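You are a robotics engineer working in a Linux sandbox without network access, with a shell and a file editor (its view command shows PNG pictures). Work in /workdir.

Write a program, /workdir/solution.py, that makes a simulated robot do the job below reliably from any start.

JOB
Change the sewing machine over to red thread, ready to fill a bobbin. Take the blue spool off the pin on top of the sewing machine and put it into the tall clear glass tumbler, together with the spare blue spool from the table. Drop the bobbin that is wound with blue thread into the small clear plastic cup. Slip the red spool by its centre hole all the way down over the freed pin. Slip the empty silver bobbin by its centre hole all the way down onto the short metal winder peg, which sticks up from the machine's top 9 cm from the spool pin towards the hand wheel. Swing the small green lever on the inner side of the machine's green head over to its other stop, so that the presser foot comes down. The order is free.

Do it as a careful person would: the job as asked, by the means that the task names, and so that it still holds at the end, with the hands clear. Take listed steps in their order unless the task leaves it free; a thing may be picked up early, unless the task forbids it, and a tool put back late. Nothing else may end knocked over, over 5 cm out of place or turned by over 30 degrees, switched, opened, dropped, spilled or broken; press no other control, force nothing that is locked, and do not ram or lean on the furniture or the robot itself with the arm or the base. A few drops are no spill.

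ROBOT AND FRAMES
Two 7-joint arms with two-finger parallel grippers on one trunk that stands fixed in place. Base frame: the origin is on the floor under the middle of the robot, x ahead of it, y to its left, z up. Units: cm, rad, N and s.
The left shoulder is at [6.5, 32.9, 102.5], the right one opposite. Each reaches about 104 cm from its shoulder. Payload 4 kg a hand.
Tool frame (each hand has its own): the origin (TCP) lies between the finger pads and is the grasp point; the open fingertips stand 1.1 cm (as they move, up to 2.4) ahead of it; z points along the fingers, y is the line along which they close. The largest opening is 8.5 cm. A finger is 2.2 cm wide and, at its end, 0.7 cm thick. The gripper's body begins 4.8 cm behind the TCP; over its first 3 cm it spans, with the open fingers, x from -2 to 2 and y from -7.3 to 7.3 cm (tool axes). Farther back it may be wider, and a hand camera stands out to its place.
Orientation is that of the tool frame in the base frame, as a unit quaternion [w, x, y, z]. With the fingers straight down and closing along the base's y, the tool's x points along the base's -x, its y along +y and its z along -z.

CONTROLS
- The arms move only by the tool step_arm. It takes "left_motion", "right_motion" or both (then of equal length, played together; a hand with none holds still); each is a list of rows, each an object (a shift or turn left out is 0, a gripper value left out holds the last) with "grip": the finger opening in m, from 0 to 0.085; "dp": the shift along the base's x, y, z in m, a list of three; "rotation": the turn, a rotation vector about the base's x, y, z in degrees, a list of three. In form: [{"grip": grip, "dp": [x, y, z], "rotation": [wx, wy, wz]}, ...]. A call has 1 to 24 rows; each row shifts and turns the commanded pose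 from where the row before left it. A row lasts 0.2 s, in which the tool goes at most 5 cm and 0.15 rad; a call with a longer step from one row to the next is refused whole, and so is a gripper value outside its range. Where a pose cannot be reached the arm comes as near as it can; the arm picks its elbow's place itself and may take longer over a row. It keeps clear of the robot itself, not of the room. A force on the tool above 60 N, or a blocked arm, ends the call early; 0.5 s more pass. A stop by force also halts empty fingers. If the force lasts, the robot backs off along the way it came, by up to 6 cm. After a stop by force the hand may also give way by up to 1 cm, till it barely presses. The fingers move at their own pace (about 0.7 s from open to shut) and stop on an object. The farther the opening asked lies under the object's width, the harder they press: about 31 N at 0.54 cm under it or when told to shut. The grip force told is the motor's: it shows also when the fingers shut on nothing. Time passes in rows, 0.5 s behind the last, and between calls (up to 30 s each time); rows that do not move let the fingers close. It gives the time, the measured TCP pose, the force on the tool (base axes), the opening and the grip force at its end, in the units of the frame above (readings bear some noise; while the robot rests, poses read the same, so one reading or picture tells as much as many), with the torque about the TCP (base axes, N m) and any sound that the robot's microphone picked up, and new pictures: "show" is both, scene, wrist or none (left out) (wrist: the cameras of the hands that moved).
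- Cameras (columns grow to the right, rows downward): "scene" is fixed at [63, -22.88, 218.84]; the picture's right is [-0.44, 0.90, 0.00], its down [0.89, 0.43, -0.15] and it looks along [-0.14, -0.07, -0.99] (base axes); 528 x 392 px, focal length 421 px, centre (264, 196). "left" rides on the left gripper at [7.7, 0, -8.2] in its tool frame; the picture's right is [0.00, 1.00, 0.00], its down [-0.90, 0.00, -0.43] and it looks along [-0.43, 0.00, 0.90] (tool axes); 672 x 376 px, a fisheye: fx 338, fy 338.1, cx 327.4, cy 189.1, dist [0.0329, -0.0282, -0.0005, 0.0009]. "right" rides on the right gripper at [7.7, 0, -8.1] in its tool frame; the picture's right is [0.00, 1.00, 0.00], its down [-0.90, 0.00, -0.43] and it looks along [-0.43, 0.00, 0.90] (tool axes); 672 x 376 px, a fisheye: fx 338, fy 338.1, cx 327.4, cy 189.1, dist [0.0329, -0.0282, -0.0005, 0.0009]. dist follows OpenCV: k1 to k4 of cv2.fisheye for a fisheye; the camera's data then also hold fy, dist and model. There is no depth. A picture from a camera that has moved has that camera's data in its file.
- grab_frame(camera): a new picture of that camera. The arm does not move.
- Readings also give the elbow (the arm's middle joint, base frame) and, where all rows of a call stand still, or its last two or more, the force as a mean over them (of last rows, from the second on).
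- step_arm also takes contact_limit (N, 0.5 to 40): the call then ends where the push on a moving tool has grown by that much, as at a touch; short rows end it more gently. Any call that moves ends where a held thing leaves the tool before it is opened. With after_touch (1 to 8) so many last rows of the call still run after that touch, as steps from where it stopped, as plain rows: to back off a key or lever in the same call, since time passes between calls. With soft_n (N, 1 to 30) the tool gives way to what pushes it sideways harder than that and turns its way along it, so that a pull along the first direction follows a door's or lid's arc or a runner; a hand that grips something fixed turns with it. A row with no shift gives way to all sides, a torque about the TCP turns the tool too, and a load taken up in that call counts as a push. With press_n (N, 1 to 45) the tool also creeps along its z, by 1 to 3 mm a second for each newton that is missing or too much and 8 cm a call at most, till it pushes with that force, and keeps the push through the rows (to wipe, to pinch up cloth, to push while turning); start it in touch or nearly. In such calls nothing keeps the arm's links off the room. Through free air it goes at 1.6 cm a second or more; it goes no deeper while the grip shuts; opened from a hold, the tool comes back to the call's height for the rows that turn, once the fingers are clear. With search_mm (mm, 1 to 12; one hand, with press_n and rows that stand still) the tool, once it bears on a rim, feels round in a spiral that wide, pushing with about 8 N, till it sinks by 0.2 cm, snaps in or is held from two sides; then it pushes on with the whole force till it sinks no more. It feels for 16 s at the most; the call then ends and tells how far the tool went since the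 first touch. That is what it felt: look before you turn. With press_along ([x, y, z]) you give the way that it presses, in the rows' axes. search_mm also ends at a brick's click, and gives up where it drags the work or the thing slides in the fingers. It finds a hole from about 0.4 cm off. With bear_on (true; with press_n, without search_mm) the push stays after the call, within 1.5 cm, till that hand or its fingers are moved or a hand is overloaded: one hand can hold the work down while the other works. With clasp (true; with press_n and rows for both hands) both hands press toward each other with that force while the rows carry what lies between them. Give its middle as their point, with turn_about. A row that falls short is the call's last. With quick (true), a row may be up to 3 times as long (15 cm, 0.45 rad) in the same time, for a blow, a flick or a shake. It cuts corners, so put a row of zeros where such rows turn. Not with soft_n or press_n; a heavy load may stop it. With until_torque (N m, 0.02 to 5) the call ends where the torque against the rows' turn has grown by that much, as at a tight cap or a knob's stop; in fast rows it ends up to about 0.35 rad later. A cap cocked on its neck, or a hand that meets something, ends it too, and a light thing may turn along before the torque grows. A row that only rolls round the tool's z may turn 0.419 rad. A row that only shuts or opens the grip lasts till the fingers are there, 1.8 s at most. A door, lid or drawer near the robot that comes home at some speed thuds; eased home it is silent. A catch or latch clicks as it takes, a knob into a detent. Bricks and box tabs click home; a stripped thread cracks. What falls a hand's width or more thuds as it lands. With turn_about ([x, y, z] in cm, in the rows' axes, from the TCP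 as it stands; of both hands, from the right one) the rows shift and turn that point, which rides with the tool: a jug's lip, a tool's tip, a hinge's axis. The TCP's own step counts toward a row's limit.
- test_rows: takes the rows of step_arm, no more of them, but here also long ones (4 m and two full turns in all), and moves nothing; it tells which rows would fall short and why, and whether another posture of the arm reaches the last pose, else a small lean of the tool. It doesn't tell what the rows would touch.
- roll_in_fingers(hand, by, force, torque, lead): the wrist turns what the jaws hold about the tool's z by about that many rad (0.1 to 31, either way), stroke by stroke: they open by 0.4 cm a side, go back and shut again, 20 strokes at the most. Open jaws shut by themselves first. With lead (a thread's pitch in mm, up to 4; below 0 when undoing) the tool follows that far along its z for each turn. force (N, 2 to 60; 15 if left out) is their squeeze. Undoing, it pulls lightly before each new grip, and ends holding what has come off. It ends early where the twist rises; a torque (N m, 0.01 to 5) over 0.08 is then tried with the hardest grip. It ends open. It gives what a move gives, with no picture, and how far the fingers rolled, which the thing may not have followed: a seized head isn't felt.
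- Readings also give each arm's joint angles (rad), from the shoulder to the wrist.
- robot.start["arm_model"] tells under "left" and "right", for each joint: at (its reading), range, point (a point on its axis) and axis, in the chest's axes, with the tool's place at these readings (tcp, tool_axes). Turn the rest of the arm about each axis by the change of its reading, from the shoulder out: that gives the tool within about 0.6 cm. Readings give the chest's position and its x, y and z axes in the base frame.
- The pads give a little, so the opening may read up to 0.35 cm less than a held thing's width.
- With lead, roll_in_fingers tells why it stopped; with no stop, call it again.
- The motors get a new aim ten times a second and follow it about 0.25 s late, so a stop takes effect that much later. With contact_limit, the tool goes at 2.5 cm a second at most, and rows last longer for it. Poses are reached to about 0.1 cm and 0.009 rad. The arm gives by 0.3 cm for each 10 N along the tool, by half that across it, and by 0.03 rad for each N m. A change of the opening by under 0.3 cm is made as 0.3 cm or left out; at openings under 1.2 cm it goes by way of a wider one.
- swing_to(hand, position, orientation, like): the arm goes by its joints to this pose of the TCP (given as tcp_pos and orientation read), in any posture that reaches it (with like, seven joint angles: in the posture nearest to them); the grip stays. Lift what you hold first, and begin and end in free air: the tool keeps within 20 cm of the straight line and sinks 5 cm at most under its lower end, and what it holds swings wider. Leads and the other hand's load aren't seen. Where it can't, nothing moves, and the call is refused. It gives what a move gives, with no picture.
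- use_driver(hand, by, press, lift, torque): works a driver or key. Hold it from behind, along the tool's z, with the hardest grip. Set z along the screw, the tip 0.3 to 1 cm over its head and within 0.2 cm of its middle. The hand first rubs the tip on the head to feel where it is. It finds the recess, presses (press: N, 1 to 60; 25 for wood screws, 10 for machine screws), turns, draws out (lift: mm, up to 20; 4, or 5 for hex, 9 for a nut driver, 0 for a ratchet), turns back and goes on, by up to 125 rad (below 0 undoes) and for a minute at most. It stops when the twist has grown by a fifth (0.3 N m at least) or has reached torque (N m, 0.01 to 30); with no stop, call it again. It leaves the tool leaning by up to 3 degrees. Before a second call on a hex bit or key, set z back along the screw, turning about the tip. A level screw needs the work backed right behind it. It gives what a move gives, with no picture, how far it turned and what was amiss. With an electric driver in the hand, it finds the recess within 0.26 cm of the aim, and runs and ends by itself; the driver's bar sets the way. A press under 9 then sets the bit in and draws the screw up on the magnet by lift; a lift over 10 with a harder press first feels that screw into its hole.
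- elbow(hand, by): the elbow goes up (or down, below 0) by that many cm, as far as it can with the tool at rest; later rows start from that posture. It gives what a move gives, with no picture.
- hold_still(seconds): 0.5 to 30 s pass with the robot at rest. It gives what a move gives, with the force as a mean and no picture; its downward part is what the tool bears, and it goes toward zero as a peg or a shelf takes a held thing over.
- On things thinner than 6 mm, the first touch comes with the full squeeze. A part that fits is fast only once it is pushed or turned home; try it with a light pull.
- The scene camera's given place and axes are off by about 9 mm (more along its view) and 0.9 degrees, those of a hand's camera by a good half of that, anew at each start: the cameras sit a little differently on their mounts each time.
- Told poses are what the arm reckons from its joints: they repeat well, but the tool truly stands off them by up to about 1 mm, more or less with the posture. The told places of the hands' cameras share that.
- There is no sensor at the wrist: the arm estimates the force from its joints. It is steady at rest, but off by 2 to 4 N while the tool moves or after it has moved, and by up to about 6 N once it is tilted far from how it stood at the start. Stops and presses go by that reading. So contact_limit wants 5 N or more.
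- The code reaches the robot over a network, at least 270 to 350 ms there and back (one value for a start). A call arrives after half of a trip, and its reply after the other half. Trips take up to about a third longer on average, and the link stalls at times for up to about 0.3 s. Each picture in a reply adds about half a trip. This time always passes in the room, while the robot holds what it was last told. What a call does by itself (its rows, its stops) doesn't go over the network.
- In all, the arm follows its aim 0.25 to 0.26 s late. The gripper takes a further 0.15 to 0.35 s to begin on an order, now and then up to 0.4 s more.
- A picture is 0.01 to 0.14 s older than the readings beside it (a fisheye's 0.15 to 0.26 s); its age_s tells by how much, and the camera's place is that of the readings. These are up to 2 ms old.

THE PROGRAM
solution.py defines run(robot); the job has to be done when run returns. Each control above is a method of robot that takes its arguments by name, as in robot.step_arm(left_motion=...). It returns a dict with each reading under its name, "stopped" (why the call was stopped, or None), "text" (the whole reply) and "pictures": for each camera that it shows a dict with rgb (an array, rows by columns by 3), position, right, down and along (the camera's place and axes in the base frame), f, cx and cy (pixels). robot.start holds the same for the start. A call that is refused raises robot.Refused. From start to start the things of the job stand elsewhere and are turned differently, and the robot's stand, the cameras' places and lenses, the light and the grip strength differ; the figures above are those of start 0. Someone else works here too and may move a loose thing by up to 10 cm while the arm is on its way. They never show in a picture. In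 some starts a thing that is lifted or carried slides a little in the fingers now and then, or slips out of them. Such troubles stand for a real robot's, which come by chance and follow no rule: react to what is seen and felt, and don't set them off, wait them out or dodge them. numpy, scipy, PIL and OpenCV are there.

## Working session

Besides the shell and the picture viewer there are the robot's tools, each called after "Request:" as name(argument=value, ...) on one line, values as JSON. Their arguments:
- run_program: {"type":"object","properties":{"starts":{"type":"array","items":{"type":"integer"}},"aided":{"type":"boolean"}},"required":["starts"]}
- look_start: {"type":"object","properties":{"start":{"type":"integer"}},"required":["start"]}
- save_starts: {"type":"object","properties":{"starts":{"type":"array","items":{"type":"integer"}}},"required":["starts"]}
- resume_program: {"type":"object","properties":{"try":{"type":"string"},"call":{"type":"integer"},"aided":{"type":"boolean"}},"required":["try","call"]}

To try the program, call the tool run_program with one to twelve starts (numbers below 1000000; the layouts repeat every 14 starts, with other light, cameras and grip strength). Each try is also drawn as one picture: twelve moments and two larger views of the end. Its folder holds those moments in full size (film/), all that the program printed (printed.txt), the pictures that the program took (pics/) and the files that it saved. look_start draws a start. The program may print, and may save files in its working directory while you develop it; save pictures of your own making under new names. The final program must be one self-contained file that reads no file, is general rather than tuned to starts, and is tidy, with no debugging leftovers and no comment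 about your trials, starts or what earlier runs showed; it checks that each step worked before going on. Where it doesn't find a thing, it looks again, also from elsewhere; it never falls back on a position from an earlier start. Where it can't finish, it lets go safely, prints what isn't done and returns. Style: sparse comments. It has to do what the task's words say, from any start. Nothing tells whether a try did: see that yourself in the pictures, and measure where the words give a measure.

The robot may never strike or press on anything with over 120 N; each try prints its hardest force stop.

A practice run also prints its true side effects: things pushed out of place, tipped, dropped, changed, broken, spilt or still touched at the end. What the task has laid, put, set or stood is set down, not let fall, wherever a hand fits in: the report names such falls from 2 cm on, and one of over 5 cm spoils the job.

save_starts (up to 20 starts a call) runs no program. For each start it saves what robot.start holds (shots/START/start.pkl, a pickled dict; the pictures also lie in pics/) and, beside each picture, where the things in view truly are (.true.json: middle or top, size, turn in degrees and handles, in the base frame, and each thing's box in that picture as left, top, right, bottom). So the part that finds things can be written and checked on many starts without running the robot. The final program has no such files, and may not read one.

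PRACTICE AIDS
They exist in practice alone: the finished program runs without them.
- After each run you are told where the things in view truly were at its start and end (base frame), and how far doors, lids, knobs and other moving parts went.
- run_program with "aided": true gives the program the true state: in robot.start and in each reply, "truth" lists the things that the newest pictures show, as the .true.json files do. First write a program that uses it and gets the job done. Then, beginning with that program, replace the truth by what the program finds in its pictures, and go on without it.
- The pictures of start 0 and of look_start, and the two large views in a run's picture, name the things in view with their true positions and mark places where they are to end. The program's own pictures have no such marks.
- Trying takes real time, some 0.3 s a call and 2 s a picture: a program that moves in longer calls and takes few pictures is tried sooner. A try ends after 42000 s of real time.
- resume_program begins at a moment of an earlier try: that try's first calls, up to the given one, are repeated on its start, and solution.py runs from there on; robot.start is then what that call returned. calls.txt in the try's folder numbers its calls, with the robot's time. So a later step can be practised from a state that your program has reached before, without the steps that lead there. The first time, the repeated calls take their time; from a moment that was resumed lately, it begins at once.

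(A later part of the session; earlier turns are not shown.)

```bash
cd /workdir/dev; cat parts/40_job.py | head -330
```

```text
# ---------------------------------------------------------------- grasps and places

@dataclass
class Grasp:
    """The pads' point, across from their middle and back from their tip, that meets the thing's axis at a height."""
    tilt: float
    across: float
    back: float
    height: float
    cost: float = 0.0

    def load(self, kind):
        """The thing in the tool frame."""
        axis = UP @ tool_axes(0, self.tilt)
        hold = np.array([self.across, 0, finger_reach(1.9 * kind.radius) - self.back])
        return Thing(kind, hold + (kind.height / 2 - self.height) * axis, axis)


def firm_grasps(kind, tilts):
    """Grasps for the tilts in degrees, the first being the best liked."""
    if kind.height == RED_SPOOL.height:
        return [Grasp(rad(tilt), 0, 1.4, 3.7, 0.6 * k) for k, tilt in enumerate(tilts)]
    return [Grasp(rad(tilt), -0.85 * np.sin(rad(tilt)), 0.5, 0.85, 0.6 * k) for k, tilt in enumerate(tilts)]


def side_grasps(kind):
    """Grasps of a lying reel, from which it can be stood up."""
    if kind.height == RED_SPOOL.height:
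        return [Grasp(rad(tilt), 0, 0.6, 3.9, 0.1 * (tilt - 68)) for tilt in (68, 78, 88)]
    return [Grasp(rad(tilt), 0, 0.5, kind.height / 2) for tilt in (80, 90)]


def tip_grasps(across, lean):
    """Grasps at a spool's very top, which leave the fingers room in the tumbler."""
    return [Grasp(rad(tilt) + lean, across, 0.5, 4.5) for tilt in (12, 2, 21, 28, 35, 44)]


def pitch_of(load):
    """The tilt of the fingers at which the load is upright."""
    return np.arctan2(load.axis[0], -load.axis[2])


def carrying(load, foot, azimuth, lean=0.0):
    """The hand's pose that stands the load on its foot, leaning toward the azimuth."""
    r = tool_axes(azimuth, pitch_of(load) - lean)
    return foot - r @ load.foot, r


def viewing(point, distance, slant, azimuth=None):
    options = []
    for farther, steeper, toward in product((0, 5, 11), (0, 0.4 * slant, -0.3 * slant), AZIMUTHS):
        r = tool_axes(toward, rad(slant - steeper + 17))
        eye = point - (distance + farther) * tool_axes(toward, rad(slant - steeper))[:, 2]
        wish = 0 if azimuth is None else 8 * np.linalg.norm(heading(toward) - heading(azimuth))
        options.append(Option([(eye - r @ CAMERA_PLACE, r)], 0.15 * farther + 3 * abs(steeper) / slant + wish))
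    return Ways(options)


def picking(world, thing, grasp):
    """View, hover, grasp and lift; by the tray, the hand may come and go level with the table."""
    load, options, radius = grasp.load(thing.kind), [], thing.kind.radius
    if thing.upright:
        ats = [carrying(load, thing.foot, azimuth) for azimuth in rad(np.arange(0, 360, 5))]
    else:
        ats = [carrying(load, end, azimuth_of(thing.centre - end), np.pi / 2) for end in (thing.foot, thing.top)]
    hover, lift = thing.kind.height - grasp.height + 2, max(TRAVEL_Z + 1 - thing.foot[2], 4.7)
    for at in ats:
        pulls = np.arange(0, 10, 0.25)[:, None] * np.cross(at[1][:, 1], UP)
        room = world.off_tray(thing.centre + pulls) - radius + 10 * (thing.centre[2] > TRAY_EDGE)
        for k in {np.argmax(room > least) for least in (0.3, 2.5) if room.max() > least}:
            out = at[0] + pulls[k] + 0.5 * UP, at[1]
            view = out[0] - 8 * at[1][:, 2] + 1.5 * UP
            view[2] = max(view[2], TRAVEL_Z + 5)
            options.append(Option([(view, at[1]), raised(out, hover), out, at, raised(out, lift)], 0.2 * np.linalg.norm(pulls[k])))
    return Ways(options, 2.6 * radius, (thing, 'pin', 'peg'))


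def setting_down(load, spot):
    """Upright, or as nearly so as the hand's body lets it."""
    kind = load.kind
    lean = max(pitch_of(load) - rad(72 if kind.height > 2 * kind.radius else 60), 0)
    ats = [carrying(load, spot + 1.5 * kind.radius * np.sin(lean) * UP, azimuth, lean) for azimuth in AZIMUTHS]
    options = [Option([raised(at, TRAVEL_Z + 1.5 - spot[2]), raised(at, 3), at]) for at in ats]
    return Ways(options, 2 * kind.radius + 1.0)


def threading(load, seat, top):
    """Beside the pin with its foot in view, above it, and down over it."""
    options = []
    for azimuth in AZIMUTHS:
        at = carrying(load, seat.top, azimuth)
        above = raised(at, top - seat.top[2] + 1.5)
        options.append(Option([(above[0] - 3.4 * load.kind.radius * heading(azimuth), at[1]), above, at]))
    return Ways(options, 2 * load.kind.radius + 0.5, ('pin', 'peg'))


def peeking(load, vessel, azimuth, lean=0.0):
    return carrying(load, np.r_[vessel.centre[:2], TRAVEL_Z + 2] - 4.5 * heading(azimuth), azimuth, lean)


def dropping(load, cup):
    """Only the thin ends of the pads dip into the cup: the rest of the opened fingers would jam in it."""
    options = []
    for azimuth in AZIMUTHS:
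        p, r = at = carrying(load, cup.top, azimuth)
        thick = p + r @ [-0.75, 0, finger_reach(2.5) - 0.6]
        at = raised(at, cup.top[2] + 0.35 - thick[2])
        options.append(Option([peeking(load, cup, azimuth), raised(at, 4), at]))
    return Ways(options, 2.5, (cup,))


def deepest_foot(load, offset, lean):
    """How low the spool's foot gets at this offset in the tumbler before the opened fingers meet the glass."""
    p, r = carrying(load, np.array([offset, 0, 0]), 0, lean)
    edges = p + finger_edges(3.3) @ r.T
    for foot in TUMBLER_FLOOR + np.arange(0.5, 4.5, 0.1):
        heights = edges[:, 2] + foot
        room = np.interp(heights, *TUMBLER_INSIDE) + 0.03 - np.hypot(edges[:, 0], edges[:, 1])
        if np.all((room > 0) | (heights > TUMBLER_INSIDE[0][1] + 0.1)):
            break
    return foot


def stowing(load, tumbler, taken):
    """Two spools only just fit: the first leans into the near half, the second goes opposite to it."""
    if taken is None:
        slots = [(-1.65, FIRST_LEAN, AZIMUTHS, 0 * AZIMUTHS)]
    else:
        turns = rad(np.arange(-40, 41, 8))
        slots = [(offset, 0, azimuth_of(-offset * taken) + turns, 12 * turns ** 2) for offset in (1.58, -1.58)]
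    options = []
    for offset, lean, azimuths, costs in slots:
        foot = deepest_foot(load, offset, lean)
        fall = foot - TUMBLER_FLOOR
        for azimuth, cost in zip(azimuths, costs):
            at = carrying(load, np.r_[tumbler.centre[:2], foot] + offset * heading(azimuth), azimuth, lean)
            poses = [peeking(load, tumbler, azimuth, lean), raised(at, tumbler.top[2] + 1.5 - foot), at]
            options.append(Option(poses, cost + 2 * fall + 6 * max(fall - 1.8, 0)))
    return Ways(options, 3.3, (tumbler,))


def lever_pushing(world):
    """The shut fingertips come down on the lever and follow its arc."""
    options = []
    for tilt, azimuth in product(rad([55, 70]), rad(np.arange(-120, -29, 15))):
        r = tool_axes(world.yaw + azimuth, tilt)
        arc = []
        for angle in np.linspace(LEVER_UP, LEVER_DOWN, 6):
            touch = LEVER_PIVOT + turn([angle, 0, 0]) @ [0, 4.1, LEVER_RADIUS]
            arc.append((world.to_base(touch) - r @ [-1.1, 0, finger_reach(0) - 0.1], r))
        above = raised(arc[0], 1.5)
        options.append(Option([(above[0] - 9 * r[:, 2], r), above, *arc], 2 * abs(azimuth + rad(80))))
    return Ways(options, 0.1, ('lever',))


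# ---------------------------------------------------------------- the job

class Job:
    def __init__(self, robot):
        self.link, self.world = Link(robot), World()
        self.eyes = Eyes(self.link, self.world)
        self.arms = [Arm(self.link, self.world, index) for index in (0, 1)]
        self.arms[0].other, self.arms[1].other = self.arms[::-1]
        self.arm = self.held = self.taken = self.pin = self.peg = None
        self.used, self.spare, self.red = Thing(BLUE_SPOOL), Thing(BLUE_SPOOL), Thing(RED_SPOOL)
        self.wound, self.empty = Thing(BLUE_BOBBIN), Thing(EMPTY_BOBBIN)
        self.tumbler, self.cup = Thing(TUMBLER), Thing(CUP)
        self.stowed = 0

    def work(self):
        """Does the steps, trying again those that fail; returns the ones left."""
        steps = {'spare blue spool into the tumbler': lambda: self.stow(self.spare),
                 'blue spool from the pin into the tumbler': lambda: self.stow(self.used),
                 'red spool onto the pin': self.mount_spool,
                 'empty bobbin onto the winder peg': self.mount_bobbin,
                 'blue bobbin into the cup': self.drop_bobbin,
                 'presser foot down': self.lower_foot}
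        if any(self.attempt(self.survey) for _ in range(3)):
            for _, name, _ in product(range(3), list(steps), range(2)):
                if name in steps and not self.held and self.attempt(steps[name]):
                    del steps[name]
        self.attempt(lambda: self.use(None))
        return list(steps)

    def attempt(self, step):
        try:
            step()
            return True
        except Trouble as trouble:
            print('Trouble:', trouble)
        for _ in range(5):
            with suppress(Trouble):
                self.recover()
                break
        return False

    def recover(self):
        """Gets the hand free and empty."""
        arm = self.arm
        if self.held and arm.opening < 0.6:
            self.lose(self.release())
        if arm:
            arm.back_off()
            if not self.held:
                arm.grip(7)
        if self.held:
            for spot in self.free_spots(arm):
                if np.isfinite(arm.effort(setting_down(arm.load, spot))):
                    self.set_down(spot)
                    return

    def use(self, arm):
        if self.arm and self.arm is not arm:
            self.arm.park()
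        self.arm = arm

    def preference(self, arm):
        return 0 if arm is self.arm else 2 if arm in self.eyes.calibrated else 3

    def best_arm(self, ways):
        efforts = {arm: arm.effort(ways) + self.preference(arm) for arm in self.arms}
        if np.isinf(min(efforts.values())):
            raise NoWay('neither arm gets there')
        return min(efforts, key=efforts.get)

    # -------- looking

    def view(self, *where):
        self.arm.reach(viewing(*where))
        return self.eyes.look(self.arm)

    def circle(self, point):
        """Looks at a point from several sides, which tells how the hand's camera sits."""
        self.view(point, 26, 20)
        azimuth = azimuth_of(self.arm.aim[1][:, 0])
        for distance, slant, aside in ((19, 20, -35), (19, 20, 35), (24, 40, 0)):
            self.view(point, distance, slant, azimuth + rad(aside))
        self.eyes.calibrated.add(self.arm)

    def survey(self):
        world, eyes = self.world, self.eyes
        self.use(None)
        scene = Picture(self.link.frame('scene'))
        score, world.origin, world.yaw = max((find_machine(scene, cast) for cast in (-0.07, 0, 0.07)), key=lambda fit: fit[0])
        if score < 0.2:
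            raise Trouble('the sewing machine is not in view')
        world.doubt = 3.0
        point = world.to_base([-3, 1, 112])
        self.use(self.best_arm(viewing(point, 32, 20)))
        for azimuth in (None, *(world.yaw - rad([90, 30, 150]))):
            self.arm.reach(viewing(point, 32, 20, azimuth))
            found = find_pin_and_winder(eyes.take(self.arm), world)
            if found:
                break
        else:
            raise Trouble('the spool pin and the winder are not in view')
        spool, self.peg = found
        world.place(self.used, spool)
        world.align(self.used.centre, self.peg.centre)
        world.doubt = 1.0
        eyes.fixed, eyes.loose = [self.used, self.peg], [self.tumbler, self.cup, self.spare, self.red, self.wound, self.empty]
        eyes.look(self.arm)
        self.circle(world.to_base([-3, 1, 112]))
        world.align(self.used.centre, self.peg.centre)
        world.doubt = 0.0
        self.pin = standing_on(FELT, world.to_base(PIN_FOOT) - FELT.height * UP)
        with suppress(Trouble):
            self.search(*eyes.loose)

    def search(self, *things):
        """Looks for those of the things whose place is not known, and tells whether all are known then."""
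        world = self.world

        def missing():
            return [thing for thing in things if thing not in world.things]
        places = [[x, 27, TABLE_Z + 2] for x in (18, 0, 36)]
        for thing in missing():
            if thing.centre is not None:
                x, y, z = world.to_machine(thing.centre)
                under = [box[5] for box in MACHINE_BOXES.values() if box[5] < z and box_gap(np.r_[x, y, box[5]], [box]) < 2]
                places = [[x, y, max(under, default=TABLE_Z) + 2], *places, *OUT_OF_THE_WAY]
        for azimuth, place in product((None, *(world.yaw - rad([90, 20]))), places):
            with suppress(NoWay):
                if missing():
                    self.view(world.to_base(place), 32, 38, azimuth)
                for found in self.eyes.unnamed[:2]:
                    if any(thing.kind.radius == found.kind.radius for thing in missing()):
                        self.view(found.centre, 26, 52)
        return not missing()

    def locate(self, thing):
        if not self.search(thing):
            raise Trouble(f'the {thing.kind.name} is not to be found')

    def approach(self, make_ways, target=None, peek=None):
        """Goes to the second pose of the best option, checking by eye at both poses that it still suits."""
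        arm, eyes = self.arm, self.eyes
        for _ in range(5):
            ways = make_ways()
            planned = option = arm.reach(ways)
            if not arm.load:
                arm.grip(ways.opening)
            for k in (0, 1):
                if k:
                    arm.move(option.poses[1], shift=2)
                picture = eyes.look(arm)
                if peek and not k:
                    peek(picture)
                ways = make_ways()
                option = min(ways.options, key=planned.change_to)
                unseen = target in eyes.loose and target not in eyes.seen and is_gone(picture, target)
                if unseen or planned.change_to(option) > 1 or not arm.is_clear(ways, option):
                    break
            else:
                return option
            arm.move(planned.poses[0])
            if unseen:
                self.world.forget(target)
                self.locate(target)
        raise Trouble('the way keeps changing')

    # -------- taking and leaving

    def choose(self, thing, grasps, placing):
        """The arms and grasps that can place the thing, and the best of them that can also pick it."""
        able, best, least = [], None, np.inf
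        for grasp, arm in product(grasps, self.arms):
            cost = grasp.cost + self.preference(arm)
```

```bash
cd /workdir/dev; cat parts/40_job.py | tail -n +331
```

```text
            cost += arm.effort(placing(grasp.load(thing.kind))) if cost + 3 < least else np.inf
            if np.isfinite(cost):
                able.append((cost, arm, grasp))
                cost += arm.effort(picking(self.world, thing, grasp)) if cost + 1 < least else np.inf
                if cost < least:
                    best, least = (arm, grasp), cost
        return [choice for _, *choice in sorted(able, key=lambda entry: entry[0])], best

    def fetch(self, thing, grasps, placing):
        """Picks the thing in a way that suits its place, if need be from a better spot on the table."""
        self.locate(thing)
        if not thing.upright:
            self.shift_aside(thing, side_grasps(thing.kind), self.free_spots(self.arm))
        able, best = self.choose(thing, grasps, placing)
        if able and not best:
            arm, grasp = able[0]
            spots = (spot for spot in self.free_spots(arm)
                     if np.isfinite(arm.effort(picking(self.world, standing_on(thing.kind, spot), grasp))))
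            self.shift_aside(thing, firm_grasps(thing.kind, (45, 25, 35, 15, 5, 58, 51, 66)), spots)
            _, best = self.choose(thing, grasps, placing)
        if not best:
            raise NoWay(f'no grasp suits the {thing.kind.name}')
        self.pick(thing, *best)

    def shift_aside(self, thing, grasps, spots):
        for spot in spots:
            _, best = self.choose(thing, grasps, partial(setting_down, spot=spot))
            if best:
                self.pick(thing, *best)
                self.set_down(spot)
                return
        raise NoWay(f'no grasp suits the {thing.kind.name}')

    def free_spots(self, arm):
        """Roomy spots on the table, those handiest for the arm first."""
        world = self.world
        local = level_grid(np.arange(-12, 39, 2.0), np.arange(18, 34, 2.0), TABLE_Z).reshape(-1, 3)
        spots, room = world.to_base(local), box_gap(local + 7 * UP, list(MACHINE_BOXES.values())) - 2
        for thing in world.things:
            if thing.centre[2] < TRAVEL_Z:
                room = np.minimum(room, np.linalg.norm((spots - thing.centre)[:, :2], axis=1) - thing.kind.radius)
        cost = 0.15 * np.abs(np.linalg.norm((spots - arm.chain.shoulder)[:, :2], axis=1) - 52) - np.minimum(room, 9)
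        chosen = []
        for k in np.argsort(cost):
            if room[k] > 4 and all(np.linalg.norm(spots[k] - spot) > 5 for spot in chosen):
                chosen.append(spots[k])
        return chosen[:8]

    def pick(self, thing, arm, grasp):
        self.use(arm)
        if arm not in self.eyes.calibrated:
            self.circle(np.r_[thing.centre[:2], max(thing.centre[2], TRAVEL_Z + 2)])
        _, hover, out, at, lifted = self.approach(lambda: picking(self.world, thing, grasp), thing).poses
        if not arm.feel(hover, out, at) or np.linalg.norm(arm.pose[0] - at[0]) < 0.45:
            arm.grip(0)
        if not 0.8 < arm.opening / 2 / thing.kind.radius < 1.1:
            arm.grip(2 * thing.kind.radius + 1.2)
            if thing in self.eyes.loose:
                self.world.forget(thing)
            raise Trouble(f'the fingers missed the {thing.kind.name}')
        self.held, arm.load = thing, grasp.load(thing.kind)
        self.world.forget(thing)
        self.eyes.ignore(thing)
        self.eyes.fit_load(self.eyes.take(arm), arm)
        arm.move(out, lifted, shift=1.5)

    def release(self):
        thing, arm = self.held, self.arm
        there = arm.load.carried_by(*arm.pose)
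        thing.centre, thing.axis, thing.track = there.centre, there.axis, []
        self.held = arm.load = None
        return thing

    def let_go(self, opening):
        self.arm.ease()
        self.arm.grip(max(opening, self.arm.opening + 0.35))
        return self.release()

    def lose(self, thing):
        self.world.forget(thing)
        self.eyes.ignore(thing)
        self.eyes.loose.append(thing)

    def set_down(self, spot):
        arm, kind = self.arm, self.held.kind
        clear, _, at = self.approach(lambda: setting_down(arm.load, spot)).poses
        arm.move(raised(at, 0.8), shift=1)
        arm.creep(at[0] - UP, 0.15, 0.25)
        thing = self.let_go(2 * kind.radius + 1.0)
        self.world.place(thing, standing_on(kind, np.r_[thing.centre[:2], TABLE_Z]))
        self.eyes.loose.append(thing)
        arm.move(clear, shift=2)

    # -------- the steps

    def stow(self, spool):
        self.locate(self.tumbler)
        if self.search(spool):
            self.lower_spool(spool)
        if not self.is_stowed(self.eyes.look(self.arm)) and not self.verify(self.tumbler, 10, self.is_stowed):
            self.lose(spool)
            raise Trouble('the spool is not in the tumbler')
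        self.eyes.ignore(spool)
        self.stowed += 1

    def lower_spool(self, spool):
        tumbler = self.tumbler
        grasps = tip_grasps(-0.65, FIRST_LEAN) if self.taken is None else tip_grasps(0.65, 0)
        self.fetch(spool, grasps, lambda load: stowing(load, tumbler, self.taken))
        arm = self.arm
        peek, above, at = self.approach(lambda: stowing(arm.load, tumbler, self.taken), tumbler, self.count_spools).poses
        place = tumbler.centre
        inside = raised(above, TUMBLER_FLOOR + 5.7 - arm.load.carried_by(*above).foot[2])
        if arm.feel(above, inside):
            raise Trouble('the spool met the tumbler')
        self.check_unmoved(tumbler, place)
        if self.taken is None or self.pass_neighbour(inside[0]):
            arm.creep(at[0], 0.3, 0.5)
        self.let_go(3.3)
        arm.move(above, peek, shift=1.5)

    def is_stowed(self, picture):
        """Whether one more spool stands in the tumbler, or else shows its thread there."""
        count = self.count_spools(picture)
        return count > self.stowed if count else share_of(picture, floor_of(self.tumbler, 2), 2, 0.15) > 0.1

    def count_spools(self, picture):
        """Counts the spools that stand in the tumbler, and notes where a single one stands."""
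        spools = self.eyes.inside(picture, self.tumbler, BLUE_SPOOL, TUMBLER_FLOOR)
        if len(spools) == 1:
            self.taken = (spools[0].centre - self.tumbler.centre) * [1, 1, 0]
        return len(spools)

    def pass_neighbour(self, start):
        """Lowers the held spool past the top of the one in the tumbler, out where the glass is wider."""
        arm = self.arm
        foot = (arm.load.carried_by(start, arm.aim[1]).foot - self.tumbler.centre) * [1, 1, 0]
        wide = 3.25 - np.linalg.norm(foot - self.taken)
        for more in (0, 0.15, 0.3):
            out = start + np.clip(wide + more, more, 0.3 + more / 2) * unit(foot)
            arm.press(np.r_[arm.aim[0][:2], start[2]], out)
            if not arm.creep(out - 1.4 * UP, 0.2, 0.3):
                return not arm.creep(start - 2.4 * UP, 0.4, 0.5)
        return False

    def check_unmoved(self, vessel, place):
        picture = self.eyes.look(self.arm)
        if np.linalg.norm(vessel.centre - place) > 1.2 or is_gone(picture, vessel):
            raise Trouble(f'the {vessel.kind.name} has been moved')

    def verify(self, thing, slant, test):
        """Tests pictures of the thing from up to three sides."""
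        facing = azimuth_of(self.arm.aim[1][:, 0])
        return any(test(self.view(thing.centre, 25, slant, facing + rad(aside))) for aside in (0, 70, -70))

    def drop_bobbin(self):
        cup, bobbin = self.cup, self.wound
        self.locate(cup)
        if self.search(bobbin):
            self.fetch(bobbin, firm_grasps(BLUE_BOBBIN, (25, 10, 35, 45, 50, 54, 58)), partial(dropping, cup=cup))
            arm = self.arm
            peek, above, at = self.approach(lambda: dropping(arm.load, cup), cup).poses
            place = cup.centre
            if arm.feel(above, at):
                raise Trouble('the hand met the cup')
            self.check_unmoved(cup, place)
            self.let_go(2.5)
            arm.move(above, peek, shift=1.5)
        if not self.verify(cup, 22, partial(holds_bobbin, cup=cup)):
            self.lose(bobbin)
            raise Trouble('the bobbin is not in the cup')
        self.eyes.ignore(bobbin)

    def mount_spool(self):
        if np.linalg.norm((self.used.centre - self.pin.centre)[:2]) < 1.5:
            raise Trouble('the pin is not free')
        self.thread(self.red, self.pin, PIN_TOP, clearance=0.09)

    def mount_bobbin(self):
        self.thread(self.empty, self.peg, PEG_TOP, clearance=0.04)

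    def thread(self, reel, seat, top, clearance):
        """Slips a reel over a pin, and pushes harder while it is not all the way down."""
        eyes = self.eyes
        self.fetch(reel, firm_grasps(reel.kind, (45, 30, 15, 56)), partial(threading, seat=seat, top=top))
        arm = self.arm
        eyes.ignore(seat)
        eyes.fixed.append(seat)
        beside, above, at = self.approach(lambda: threading(arm.load, seat, top)).poses
        arm.move(above)
        self.find_hole(at[0] + (top - seat.top[2]) * UP, clearance)
        for give in (0.5, 0.7, 0.7, 0.7):
            arm.creep(np.r_[arm.aim[0][:2], at[0][2] - 4], give, 0.4)
            eyes.fit_load(eyes.take(arm), arm, proof=0.03)
            if arm.load.carried_by(*arm.pose).foot[2] < seat.top[2] + 0.15:
                break
        if arm.load.carried_by(*arm.pose).foot[2] > top - 0.8:
            raise Trouble(f'the {reel.kind.name} does not go over the {seat.kind.name}')
        self.let_go(2 * reel.kind.radius + 0.5)
        eyes.ignore(seat)
        self.world.place(reel, standing_on(reel.kind, np.r_[reel.foot[:2], seat.top[2]]))
        arm.move(raised(above, 0.5), raised(beside, 0.5), shift=2)
        if not self.verify(reel, 45, partial(self.is_seated, reel=reel, seat=seat)):
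            if reel not in eyes.fixed:
                self.lose(reel)
            raise Trouble(f'the {reel.kind.name} is not down on the {seat.kind.name}')
        eyes.ignore(reel)

    def is_seated(self, picture, reel, seat):
        found, fit = settle(picture, reel, [*sliding(0.08), [0, 0, 1.2, 0, 0, 0]])
        if fit < reel.least_fit:
            return False
        if found.foot[2] < seat.top[2] + 0.4:
            return True
        self.world.place(reel, found)
        self.eyes.fixed.append(reel)
        return False

    def find_hole(self, entry, clearance):
        """Taps the reel on the pin's tip, each time where its hole most likely is, till it sinks."""
        arm = self.arm
        grid = level_grid(*[np.arange(-0.6, 0.61, 0.02)] * 2, 0)
        away = np.linalg.norm(grid, axis=-1)
        prior = sum(weight * np.exp(-0.5 * (away / spread) ** 2) for weight, spread in ((1, 0.06), (0.06, 0.14), (0.004, 0.3)))
        spot = np.array([clearance + 0.13, 0, 0])
        arm.press(entry + spot + 0.7 * UP, shift=0.5)
        firm = arm.reading('wrist_force')[2] + 6
        if not arm.creep(entry + spot - 0.9 * UP, 0.25, 0.15):
            return
        low, high = arm.aim[0][2], arm.pose[0][2] + 0.5
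        taps, bias = [arm.pose[0] - entry], np.zeros(3)
        for _ in range(40):
            sunk = [tap[2] < np.percentile(taps, 80, axis=0)[2] - 0.07 for tap in taps]
            if sunk[-1]:
                return
            belief = prior.copy()
            for tap, went_in in zip(taps, sunk):
                near = np.exp(-(np.linalg.norm((grid - tap)[..., :2], axis=-1) / clearance) ** 4)
                belief *= near + 0.02 if went_in else 1 - 0.9 * near
            bias += 0.4 * (taps[-1] - spot) * [1, 1, 0]
            spot = grid.reshape(-1, 3)[ndimage.gaussian_filter(belief, 35 * clearance).argmax()]
            if arm.reading('wrist_force')[2] < firm:
                low = max(low - 0.06, high - 1.15)
            here, there = arm.aim[0][:2], (entry + spot - bias)[:2]
            arm.press(*np.repeat([np.r_[here, high], np.r_[there, high], np.r_[there, low]], 2, 0), shift=0.3)
            taps.append(arm.pose[0] - entry)
        raise Trouble('the hole was not found')

    def lower_foot(self):
        ways = lever_pushing(self.world)
        self.use(self.best_arm(ways))
        arm = self.arm
        if arm not in self.eyes.calibrated:
            self.circle(self.pin.centre + 3 * UP)
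        clear, above, *arc = arm.reach(ways).poses
        arm.grip(0)
        arm.move(above)
        if not arm.feel(*arc, limit=35):
            arm.creep(arc[-1][0] - 2.5 * UP, 0.3, 0.2)
        arm.ease()
        arm.move(raised(arm.aim, 0.6), (arm.aim[0] + 0.6 * UP - 4 * clear[1][:, 2], clear[1]), clear, shift=2)
        arm.grip(4)
        if not lever_is_down(self.eyes.take(arm), self.world):
            raise Trouble('the lever is not down')


def run(robot):
    for step in Job(robot).work():
        print('Not done:', step)
```

```bash
cd /workdir/dev; cat parts/10_pic.py parts/25_see.py
```

```text
# ---------------------------------------------------------------- pictures

class Picture:
    """A camera's picture; mount is the shift and turn by which its told pose is off."""

    def __init__(self, data, mount=np.zeros(6), arm=None):
        self.rgb = data['rgb'].astype(np.float32)
        self.hand, self.load, self.world = arm and (*arm.pose, arm.opening), arm and arm.load, arm and arm.world
        axes = Rotation.from_matrix(np.column_stack([data[k] for k in ('right', 'down', 'along')])).as_matrix()
        self.told = np.array(data['position']), axes
        self.position, self.axes = data['position'] + axes @ mount[:3], axes @ turn(mount[3:])
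        self.focal = np.array([data['f'], data.get('fy', data['f'])])
        self.middle = np.array([data['cx'], data['cy']])
        self.angles = np.linspace(0, 1.4, 1401)
        self.spread = np.tan(self.angles)
        if data.get('model') == 'fisheye':
            self.spread = self.angles * np.polyval([*data['dist'][::-1], 1], self.angles ** 2)

    def distance(self, points):
        return np.linalg.norm(points - self.position, axis=-1)

    def project(self, points):
        local = (points - self.position) @ self.axes
        off = np.hypot(local[..., :1], local[..., 1:2]) + 1e-9
        spread = np.interp(np.arctan2(off, local[..., 2:]), self.angles, self.spread)
        return self.middle + self.focal * local[..., :2] * spread / off

    def frames(self, points):
        pixels = self.project(points)
        return np.all((pixels > 2) & (pixels < np.array(self.rgb.shape[1::-1]) - 3), -1)

    def shows(self, points):
        """Which points lie in the frame and not behind the tray, the camera's own fingers or what they hold."""
        p, r, opening = self.hand
        y, tip = opening / 2, finger_reach(opening)
        fingers = [(-1.1, 1.1, y, y + 0.8, tip - 4, tip), (-0.8, 0.8, y, y + 1.5, tip - 4, tip - 0.6),
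                   (-1.9, 1.9, y - 0.2, y + 3.2, -9, tip - 3.6), (-2, 2, 0, 7.3, -9, -4.4)]
        lengths = np.arange(3, 19, 0.15)
        local = (self.position + unit(points - self.position)[..., None, :] * lengths[:, None] - p) @ r
        blocked = self.load.gap(local) < 0.1 if self.load else False
        local[..., 1] = np.abs(local[..., 1])
        blocked |= box_gap(local, fingers) < 0.06
        blocked = (blocked & (lengths < self.distance(points)[..., None] - 0.1)).any(-1)
        share = (TRAY_UNDERSIDE - points[..., 2]) / (self.position[2] - points[..., 2])
        blocked |= (share > 0) & (share < 1) & (self.world.off_tray(points + share[..., None] * (self.position - points)) == 0)
        return self.frames(points) & ~blocked

    def sample(self, pixels):
        flat = pixels.astype(np.float32).reshape(-1, pixels.shape[-2], 2)
        found = cv2.remap(self.rgb, flat, None, cv2.INTER_LINEAR, borderMode=cv2.BORDER_REPLICATE)
        return found.reshape(*pixels.shape[:-1], 3)

    def colours(self, points):
        """Logarithms of red, green and blue, so that their differences do not depend on the light."""
        return np.log(self.sample(self.project(points)) + 6)


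# ---------------------------------------------------------------- finding things

def ramp(values, low, high):
    return np.clip((values - low) / (high - low), 0, 1)


def level_grid(xs, ys, z):
    return np.stack([*np.meshgrid(xs, ys), np.full((len(ys), len(xs)), z)], -1)


def find_machine(picture, redness):
    """How well a cream top and a green tray on wood fit under this colour cast, and their rough place."""
    xs, ys, near = np.arange(-60, 160.0), np.arange(-160, 160.0), np.arange(-48, 49.0)
    white = np.log(np.percentile(picture.rgb[..., 1], 97) + 6)
    patches = [(109, [(-15, 22, -3, 7)]), (87, [(8, 34, 11, 19), (24, 34, -7, 11)]),
               (TABLE_Z, [(-24, 39, 20, 30), (-24, 7, 12, 20), (35, 39, -10, 20), (-20, 34, -15, -8)])]
    maps = []
    for k, (z, _) in enumerate(patches):
        grid = level_grid(xs, ys, z)
        red, green, _ = np.moveaxis(picture.colours(grid) - [redness, 0, 0], -1, 0)
        pale = ramp(green, white - 0.6, white - 0.3) * ramp(red - green, -0.1, -0.04)
        likeness = (pale, ramp(green - red, 0.04, 0.12), ramp(red - green, 0.08, 0.18))[k]
        maps.append(np.where(picture.frames(grid), np.maximum(likeness, 0.4 * pale), 0.3).astype(np.float32))
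    best = (0, None, None)
    for yaw in rad(np.arange(0, 360, 3)):
        local = level_grid(near, near, 0) @ turn(yaw * UP)
        score = 1
        for likeness, (_, boxes) in zip(maps, patches):
            inside = (box_gap(local, [(*box, -1, 1) for box in boxes]) == 0).astype(np.float32)
            score = score * cv2.filter2D(likeness, -1, inside / inside.sum())
        row, column = np.unravel_index(score.argmax(), score.shape)
        if score.max() > best[0]:
            best = (score.max(), np.array([xs[column], ys[row], 0]), yaw)
    return best


def tray_hues(picture, world):
    """The colours, relative to their green, of points on the tray that are in view."""
    grid = level_grid(np.arange(11, 32, 2.0), np.arange(-3, 17, 3.0), TRAY_EDGE).reshape(-1, 3)
    points = world.to_base(grid[(grid[:, 0] > 26) | (grid[:, 1] > 13)] + 0.5 * UP)
    return [colour - colour[1] for point, colour, shown in zip(points, picture.colours(points), picture.shows(points))
            if shown and not world.hides(point, picture.position)]


def colour_cast(hues):
    """By how much a camera's colours are off; the redder half of the samples may have missed the tray."""
    if len(hues) < 8:
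        return np.zeros(3)
    greener = sorted(hues, key=lambda hue: hue[0])[:len(hues) // 2]
    return np.clip(np.median(greener, 0) - TRAY_HUE, -0.15, 0.15)


def spokes_of(thing, eye):
    """The thing's axis turned toward the eye, and directions round it, starting toward the eye."""
    view = eye - thing.centre
    axis = thing.axis if view @ thing.axis > 0 else -thing.axis
    facing = unit(np.cross(axis, np.cross(view, axis) + 1e-4))
    angles = np.linspace(0, 2 * np.pi, 48, endpoint=False)[:, None]
    return axis, np.cos(angles) * facing + np.sin(angles) * np.cross(axis, facing)


def past_top(thing, axis, points, eye):
    """Which points the eye sees beside the thing's near end."""
    end = thing.centre + axis * (thing.kind.height / 2 - thing.kind.flange)
    share = ((end - points) @ axis) / ((eye - points) @ axis)
    crossing = points + share[:, None] * (eye - points)
    return (share > 1) | (np.linalg.norm(crossing - end, axis=1) > thing.kind.radius + 0.12)


def outline(thing, eye):
    """Points on the edges that the eye sees of the thing, the edges' directions there, and weights."""
    kind = thing.kind
    axis, spokes = spokes_of(thing, eye)
    round_it, end = np.cross(axis, spokes), axis * kind.height / 2
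    near, far, lip = thing.centre + end, thing.centre - end, kind.flange * axis
    facing = spokes @ (eye - thing.centre) > kind.radius
    ring = near + (kind.rim or kind.radius) * spokes - facing[:, None] * lip
    if not kind.hole:
        return ring, round_it, np.ones(len(spokes))
    open_end = unit(eye - near) @ axis > 0.3
    parts = [(ring, round_it, facing | open_end), (near + kind.hole * spokes, round_it, np.full(len(spokes), 0.7 * open_end))]
    lower = [(far + kind.radius * spokes, round_it, 0.6 * facing), (far + lip + kind.core * spokes, round_it, 0.6 * facing)]
    grazing = kind.core / max(spokes[0] @ (eye - thing.centre), kind.core)
    for sign in (-1, 1):
        side = grazing * spokes[0] + sign * np.sqrt(1 - grazing ** 2) * round_it[0]
        line = np.linspace(far + 2 * lip, near - 2 * lip, int(3 * kind.height)) + kind.core * side
        lower.append((line, np.tile(axis, (len(line), 1)), np.full(len(line), 0.6 * (grazing < 1))))
    parts += [(points, along, weights * past_top(thing, axis, points, eye)) for points, along, weights in lower]
    return tuple(np.concatenate(column) for column in zip(*parts))


def settle(picture, thing, freedoms, inertia=0.01):
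    """Fits the thing's outline to the picture, and tells from 0 to 1 how well it fits.

    Each row of freedoms is a shift and a turn by which the thing may be off either way.
    """
    freedoms = np.array(freedoms, float)
    grid = np.stack(np.meshgrid(*[np.linspace(-1, 1, 9)] * len(freedoms)), -1).reshape(-1, len(freedoms))
    thing, moved, fit = replace(thing), np.zeros(len(freedoms)), 0.0
    for scale in (1, 0.4, 0.15, 0.05, 0.02):
        points, along, weights = outline(thing, picture.position)
        keep = (weights > 0) & picture.shows(points)
        if weights[keep].sum() < 0.12 * weights.sum():
            return thing, 0.0
        points, along, weights = points[keep], along[keep], weights[keep] / weights[keep].sum()
        pixels = picture.project(points)
        across = unit(picture.project(points + 0.01 * along) - pixels) @ [[0, 1], [-1, 0]]
        nudges = freedoms[:, None, :3] + np.cross(freedoms[:, None, 3:], points - thing.centre)
        effect = np.sum((picture.project(points + 0.01 * nudges) - pixels) * across, -1) * 100 * scale
        blur = max(0.8, np.abs(effect).max() / 7)
        span = np.ceil(np.abs(effect).sum(0).max() + 4 * blur)
        profile = picture.sample(pixels[:, None] + np.arange(-span, span + 0.1, 0.25)[:, None] * across[:, None])
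        if thing.kind.rim:
            blur = max(blur, 0.1 * picture.focal[0] / picture.distance(thing.top))
            bend = ndimage.gaussian_filter1d(profile.mean(-1), 4 * blur, order=2) * (4 * blur) ** 2
            contrast = 3 * np.maximum(-thing.kind.rim_shade * bend, 0)
        else:
            slope = ndimage.gaussian_filter1d(profile, 4 * blur, 1, order=1) * 4 * blur
            contrast = np.linalg.norm(2 * slope - slope.mean(-1, keepdims=True), axis=-1)
        match = contrast / (contrast + 2 + 0.08 * profile.mean((1, 2))[:, None])
        at = 4 * (grid @ effect + span)
        rows, left = np.arange(len(points)), at.astype(int)
        fits = (match[rows, left] + (at - left) * np.diff(match)[rows, left]) @ weights
        best = np.argmax(fits - inertia * np.sum((moved + scale * grid) ** 2, 1))
        step, moved, fit = scale * grid[best] @ freedoms, moved + scale * grid[best], fits[best]
        thing.centre, thing.axis = thing.centre + step[:3], turn(step[3:]) @ thing.axis
    return thing, float(fit)


def sliding(distance):
    return distance * np.eye(6)[:2]


def settle_lying(picture, kind, place):
    """Fits a reel that lies on its side near a place, whichever way it points."""
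    freedoms = [*sliding(0.5 * kind.radius), np.r_[0, 0, 0, 0.25 * UP]]
    return max((settle(picture, Thing(kind, place, heading(a)), freedoms) for a in AZIMUTHS[:12]), key=lambda pair: pair[1])


def ring_places(picture, world, radius, z, area):
    """Likely middles of level circles within an area of the machine frame, best first."""
    grid = world.to_base(level_grid(np.arange(*area[:2], 0.1), np.arange(*area[2:], 0.1), z))
    down, right = np.gradient(cv2.GaussianBlur(picture.colours(grid), (0, 0), 0.8), axis=(0, 1))
    slope = right + 1j * down
    usable = picture.frames(grid) & (picture.distance(grid) < min(52, 2.8 * (picture.position[2] - z)))
    grain = usable * (slope ** 2).sum(-1) / ((np.abs(slope) ** 2).sum(-1) + 0.025 ** 2)
    near = 0.1 * np.arange(-int(10 * radius) - 4, int(10 * radius) + 5)
    offsets = near + 1j * near[:, None]
    ring = np.exp(-0.5 * ((np.abs(offsets) - radius) / 0.12) ** 2)
    kernel = ring * np.exp(2j * np.angle(offsets)) / ring.sum()
    score = sum(cv2.filter2D(part(grain), -1, part(kernel)) for part in (np.real, np.imag))
    peaks = (score == ndimage.maximum_filter(score, 15)) & (score > 0.3)
    return grid[peaks][np.argsort(-score[peaks])]


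def area_round(world, point, reach):
    x, y, _ = world.to_machine(point)
    return x - reach, x + reach, y - reach, y + reach


def end_colour(picture, thing):
    axis, spokes = spokes_of(thing, picture.position)
    return np.median(picture.colours(thing.centre + axis * thing.kind.height / 2 + 0.68 * thing.kind.radius * spokes), 0)


def is_there(picture, thing, fit):
    """Whether the fitted outline is a real thing; a standing reel has to show a pale end with a hole in it."""
    kind = thing.kind
    axis, spokes = spokes_of(thing, picture.position)
    near = thing.centre + axis * kind.height / 2
    if fit < thing.least_fit or picture.shows(near + kind.radius * spokes).mean() < 0.55:
        return False
    if not thing.upright:
        return picture.shows(outline(thing, picture.position)[0]).mean() > 0.7
    if not kind.hole:
        return True
    face = end_colour(picture, thing)
    hole = np.percentile(picture.colours(near + 0.5 * kind.hole * spokes), 30, axis=0)
    return abs(face[0] - face[1]) < 0.16 and face[2] - face[0] < 0.15 and (face - hole).max() > 0.25


def fits_in_place(picture, thing):
    return settle(picture, thing, sliding(0.25))[1] >= thing.least_fit


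def is_gone(picture, thing):
    """Whether enough of the thing's place is in view to tell that it is not there."""
    return picture.shows(outline(thing, picture.position)[0]).mean() > 0.18 and not fits_in_place(picture, thing)


def tints(picture, points):
    """Colours in which shadows count little."""
    colours = picture.colours(points)
    return colours - 0.75 * colours.mean(-1, keepdims=True)


def is_alone(picture, thing):
    """Whether the ground all round the thing is of one colour."""
    ring = thing.centre + 2.2 * thing.kind.radius * np.array([heading(a) for a in AZIMUTHS])
    shown, ground = picture.shows(ring), tints(picture, ring)
    if shown.mean() < 0.6:
        return False
    return np.percentile(np.linalg.norm(ground[shown] - np.median(ground[shown], 0), axis=1), 90) < 0.11


def kind_by_thread(picture, thing):
    """Which spool or bobbin it is, or None where its thread is not in plain view."""
    kind, eye = thing.kind, picture.position
    if not kind.hole:
        return kind
    axis, spokes = spokes_of(thing, eye)
    lengths = np.linspace(-1, 1, 9)[:, None, None] * (kind.height / 2 - kind.flange - 0.15)
    side = (thing.centre + lengths * axis + 0.87 * kind.radius * spokes[np.arange(-5, 6)]).reshape(-1, 3)
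    side = side[past_top(thing, axis, side, eye) & picture.shows(side)]
    is_spool = kind.height == RED_SPOOL.height
    if len(side) < 15 or picture.distance(thing.centre) > 47 or unit(eye - thing.centre) @ axis > (0.96 if is_spool else 0.87):
        return None
    red, green, blue = np.median(picture.colours(side), 0)
    if is_spool:
        return BLUE_SPOOL if blue - red > 0.15 else RED_SPOOL if red - green > 0.55 else None
    if not thing.upright:
        return BLUE_BOBBIN if blue - red > 0.15 else EMPTY_BOBBIN if blue - red < -0.15 and is_alone(picture, thing) else None
    face = end_colour(picture, thing)
    bluer = blue - red - (face[2] - face[0])
    return BLUE_BOBBIN if bluer > 0.27 else EMPTY_BOBBIN if bluer < 0.1 else None


def standing(picture, world, kind, level, area, margin=0.08):
    """Things of this shape that stand on a level and fit with a margin to spare, best first."""
    found = []
    for top in ring_places(picture, world, kind.rim or kind.radius, level + kind.height, area)[:8]:
        thing, fit = settle(picture, standing_on(kind, top - kind.height * UP), sliding(0.3))
        if is_there(picture, thing, fit - margin):
            found.append((fit, thing))
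    return [thing for _, thing in sorted(found, key=lambda pair: -pair[0])]


def odd_places(picture, world, radius, z, area):
    """Places in plain view on a level that stand out from their surroundings, best first."""
    grid = world.to_base(level_grid(np.arange(*area[:2], 0.2), np.arange(*area[2:], 0.2), z))
    middle = cv2.GaussianBlur(tints(picture, grid), (0, 0), 3.5 * radius)
    round_it = [np.roll(middle, np.rint(13 * radius * heading(a)[:2]).astype(int), (0, 1)) for a in AZIMUTHS[::3]]
    score = np.min(np.linalg.norm(round_it - middle, axis=-1), 0) * picture.frames(grid) * (picture.distance(grid) < 42)
    peaks = (score == ndimage.maximum_filter(score, 15)) & (score > 0.05)
    places = grid[peaks][np.argsort(-score[peaks])]
    return [place for place in places[picture.shows(places)] if not world.hides(place, picture.position)]


def lying(picture, world, kind, level, area):
    """Reels of this shape that lie on their side on a level, best first."""
    found = []
    for place in odd_places(picture, world, kind.radius, level + 0.87 * kind.radius, area)[:7]:
        thing, fit = settle_lying(picture, kind, place)
        if is_there(picture, thing, fit) and kind_by_thread(picture, thing):
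            found.append((fit, thing))
    return [thing for _, thing in sorted(found, key=lambda pair: -pair[0])]


def share_of(picture, points, channel, least):
    """The share of the points at which green (1) or blue (2) outweighs red."""
    colours = picture.colours(points)
    return np.mean(picture.shows(points) & (colours[:, channel] - colours[:, 0] > least))


def floor_of(vessel, height):
    """Points that fill the vessel's inside at a height."""
    grid = level_grid(*[np.linspace(-0.62, 0.62, 41) * vessel.kind.radius] * 2, 0).reshape(-1, 3)
    return vessel.foot + height * UP + grid[np.linalg.norm(grid, axis=1) < 0.62 * vessel.kind.radius]


def holds_bobbin(picture, cup):
    """Whether a bobbin's hole or thread shows dark against the cup's pale floor."""
    points = floor_of(cup, 1.2)
    red = picture.colours(points)[:, 0]
    return np.mean(picture.shows(points) & (red < np.median(red) - 0.6)) > 0.004


def find_pin_and_winder(picture, world):
    """The spool on the pin and the winder, which is told from other marks by the green slider beside it."""
    for spool in standing(picture, world, BLUE_SPOOL, PIN_FOOT[2], (-11, 11, -11, 11), margin=0):
        for top in ring_places(picture, world, WINDER.radius, PEG_FOOT[2], area_round(world, spool.centre, 11))[:12]:
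            guess = World()
            guess.align(spool.centre, top)
            slider = guess.to_base(SLIDER_TOP + 0.3 * np.array([heading(a) for a in AZIMUTHS]))
            fits = np.linalg.norm(guess.to_base(PEG_FOOT) - top) < 0.7 and np.cos(guess.yaw - world.yaw) > 0.7
            if fits and share_of(picture, slider, 1, 0.06) > 0.6:
                return spool, standing_on(WINDER, top - WINDER.height * UP)
    return None


def heading_error(picture, world):
    """How far the machine is turned from its believed heading, by the tray's front edge; 0 if that is not in view."""
    xs, ys = np.arange(16, 33.0), TRAY_FRONT + np.arange(-2, 2, 0.05)
    from_front = world.to_machine(picture.position)[1] > TRAY_FRONT
    grid = world.to_base(level_grid(xs, ys, TRAY_UNDERSIDE if from_front else TRAY_EDGE))
    green = picture.colours(grid) @ [-1, 1, 0]
    usable = picture.shows(grid[[0, -1]]).all(0) & (picture.distance(grid[0]) < 45)
    usable &= green[:8].mean(0) - green[-8:].mean(0) > 0.2
    errors = (ys[ndimage.gaussian_filter1d(green, 3, 0, order=1).argmin(0)] - TRAY_FRONT) / xs
    error = np.median(errors[usable]) if usable.any() else 0.0
    return error if np.sum(usable & (np.abs(errors - error) < 0.005)) >= 8 else 0.0


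def lever_is_down(picture, world):
    """Whether the lever's outer part shows green against the bed where it lies at its lower stop."""
    points = LEVER_PIVOT + np.linspace(0.68, 0.84, 9)[:, None] * LEVER_LENGTH * [0, np.cos(LEVER_DOWN), np.sin(LEVER_DOWN)]
    bed, *lines = (picture.colours(world.to_base(points + [aside, 0, 0])) @ [-1, 1, 0] for aside in (-1.7, -0.35, 0, 0.35))
    return any(np.mean(line > np.median(bed) + 0.08) > 0.7 for line in lines)
```

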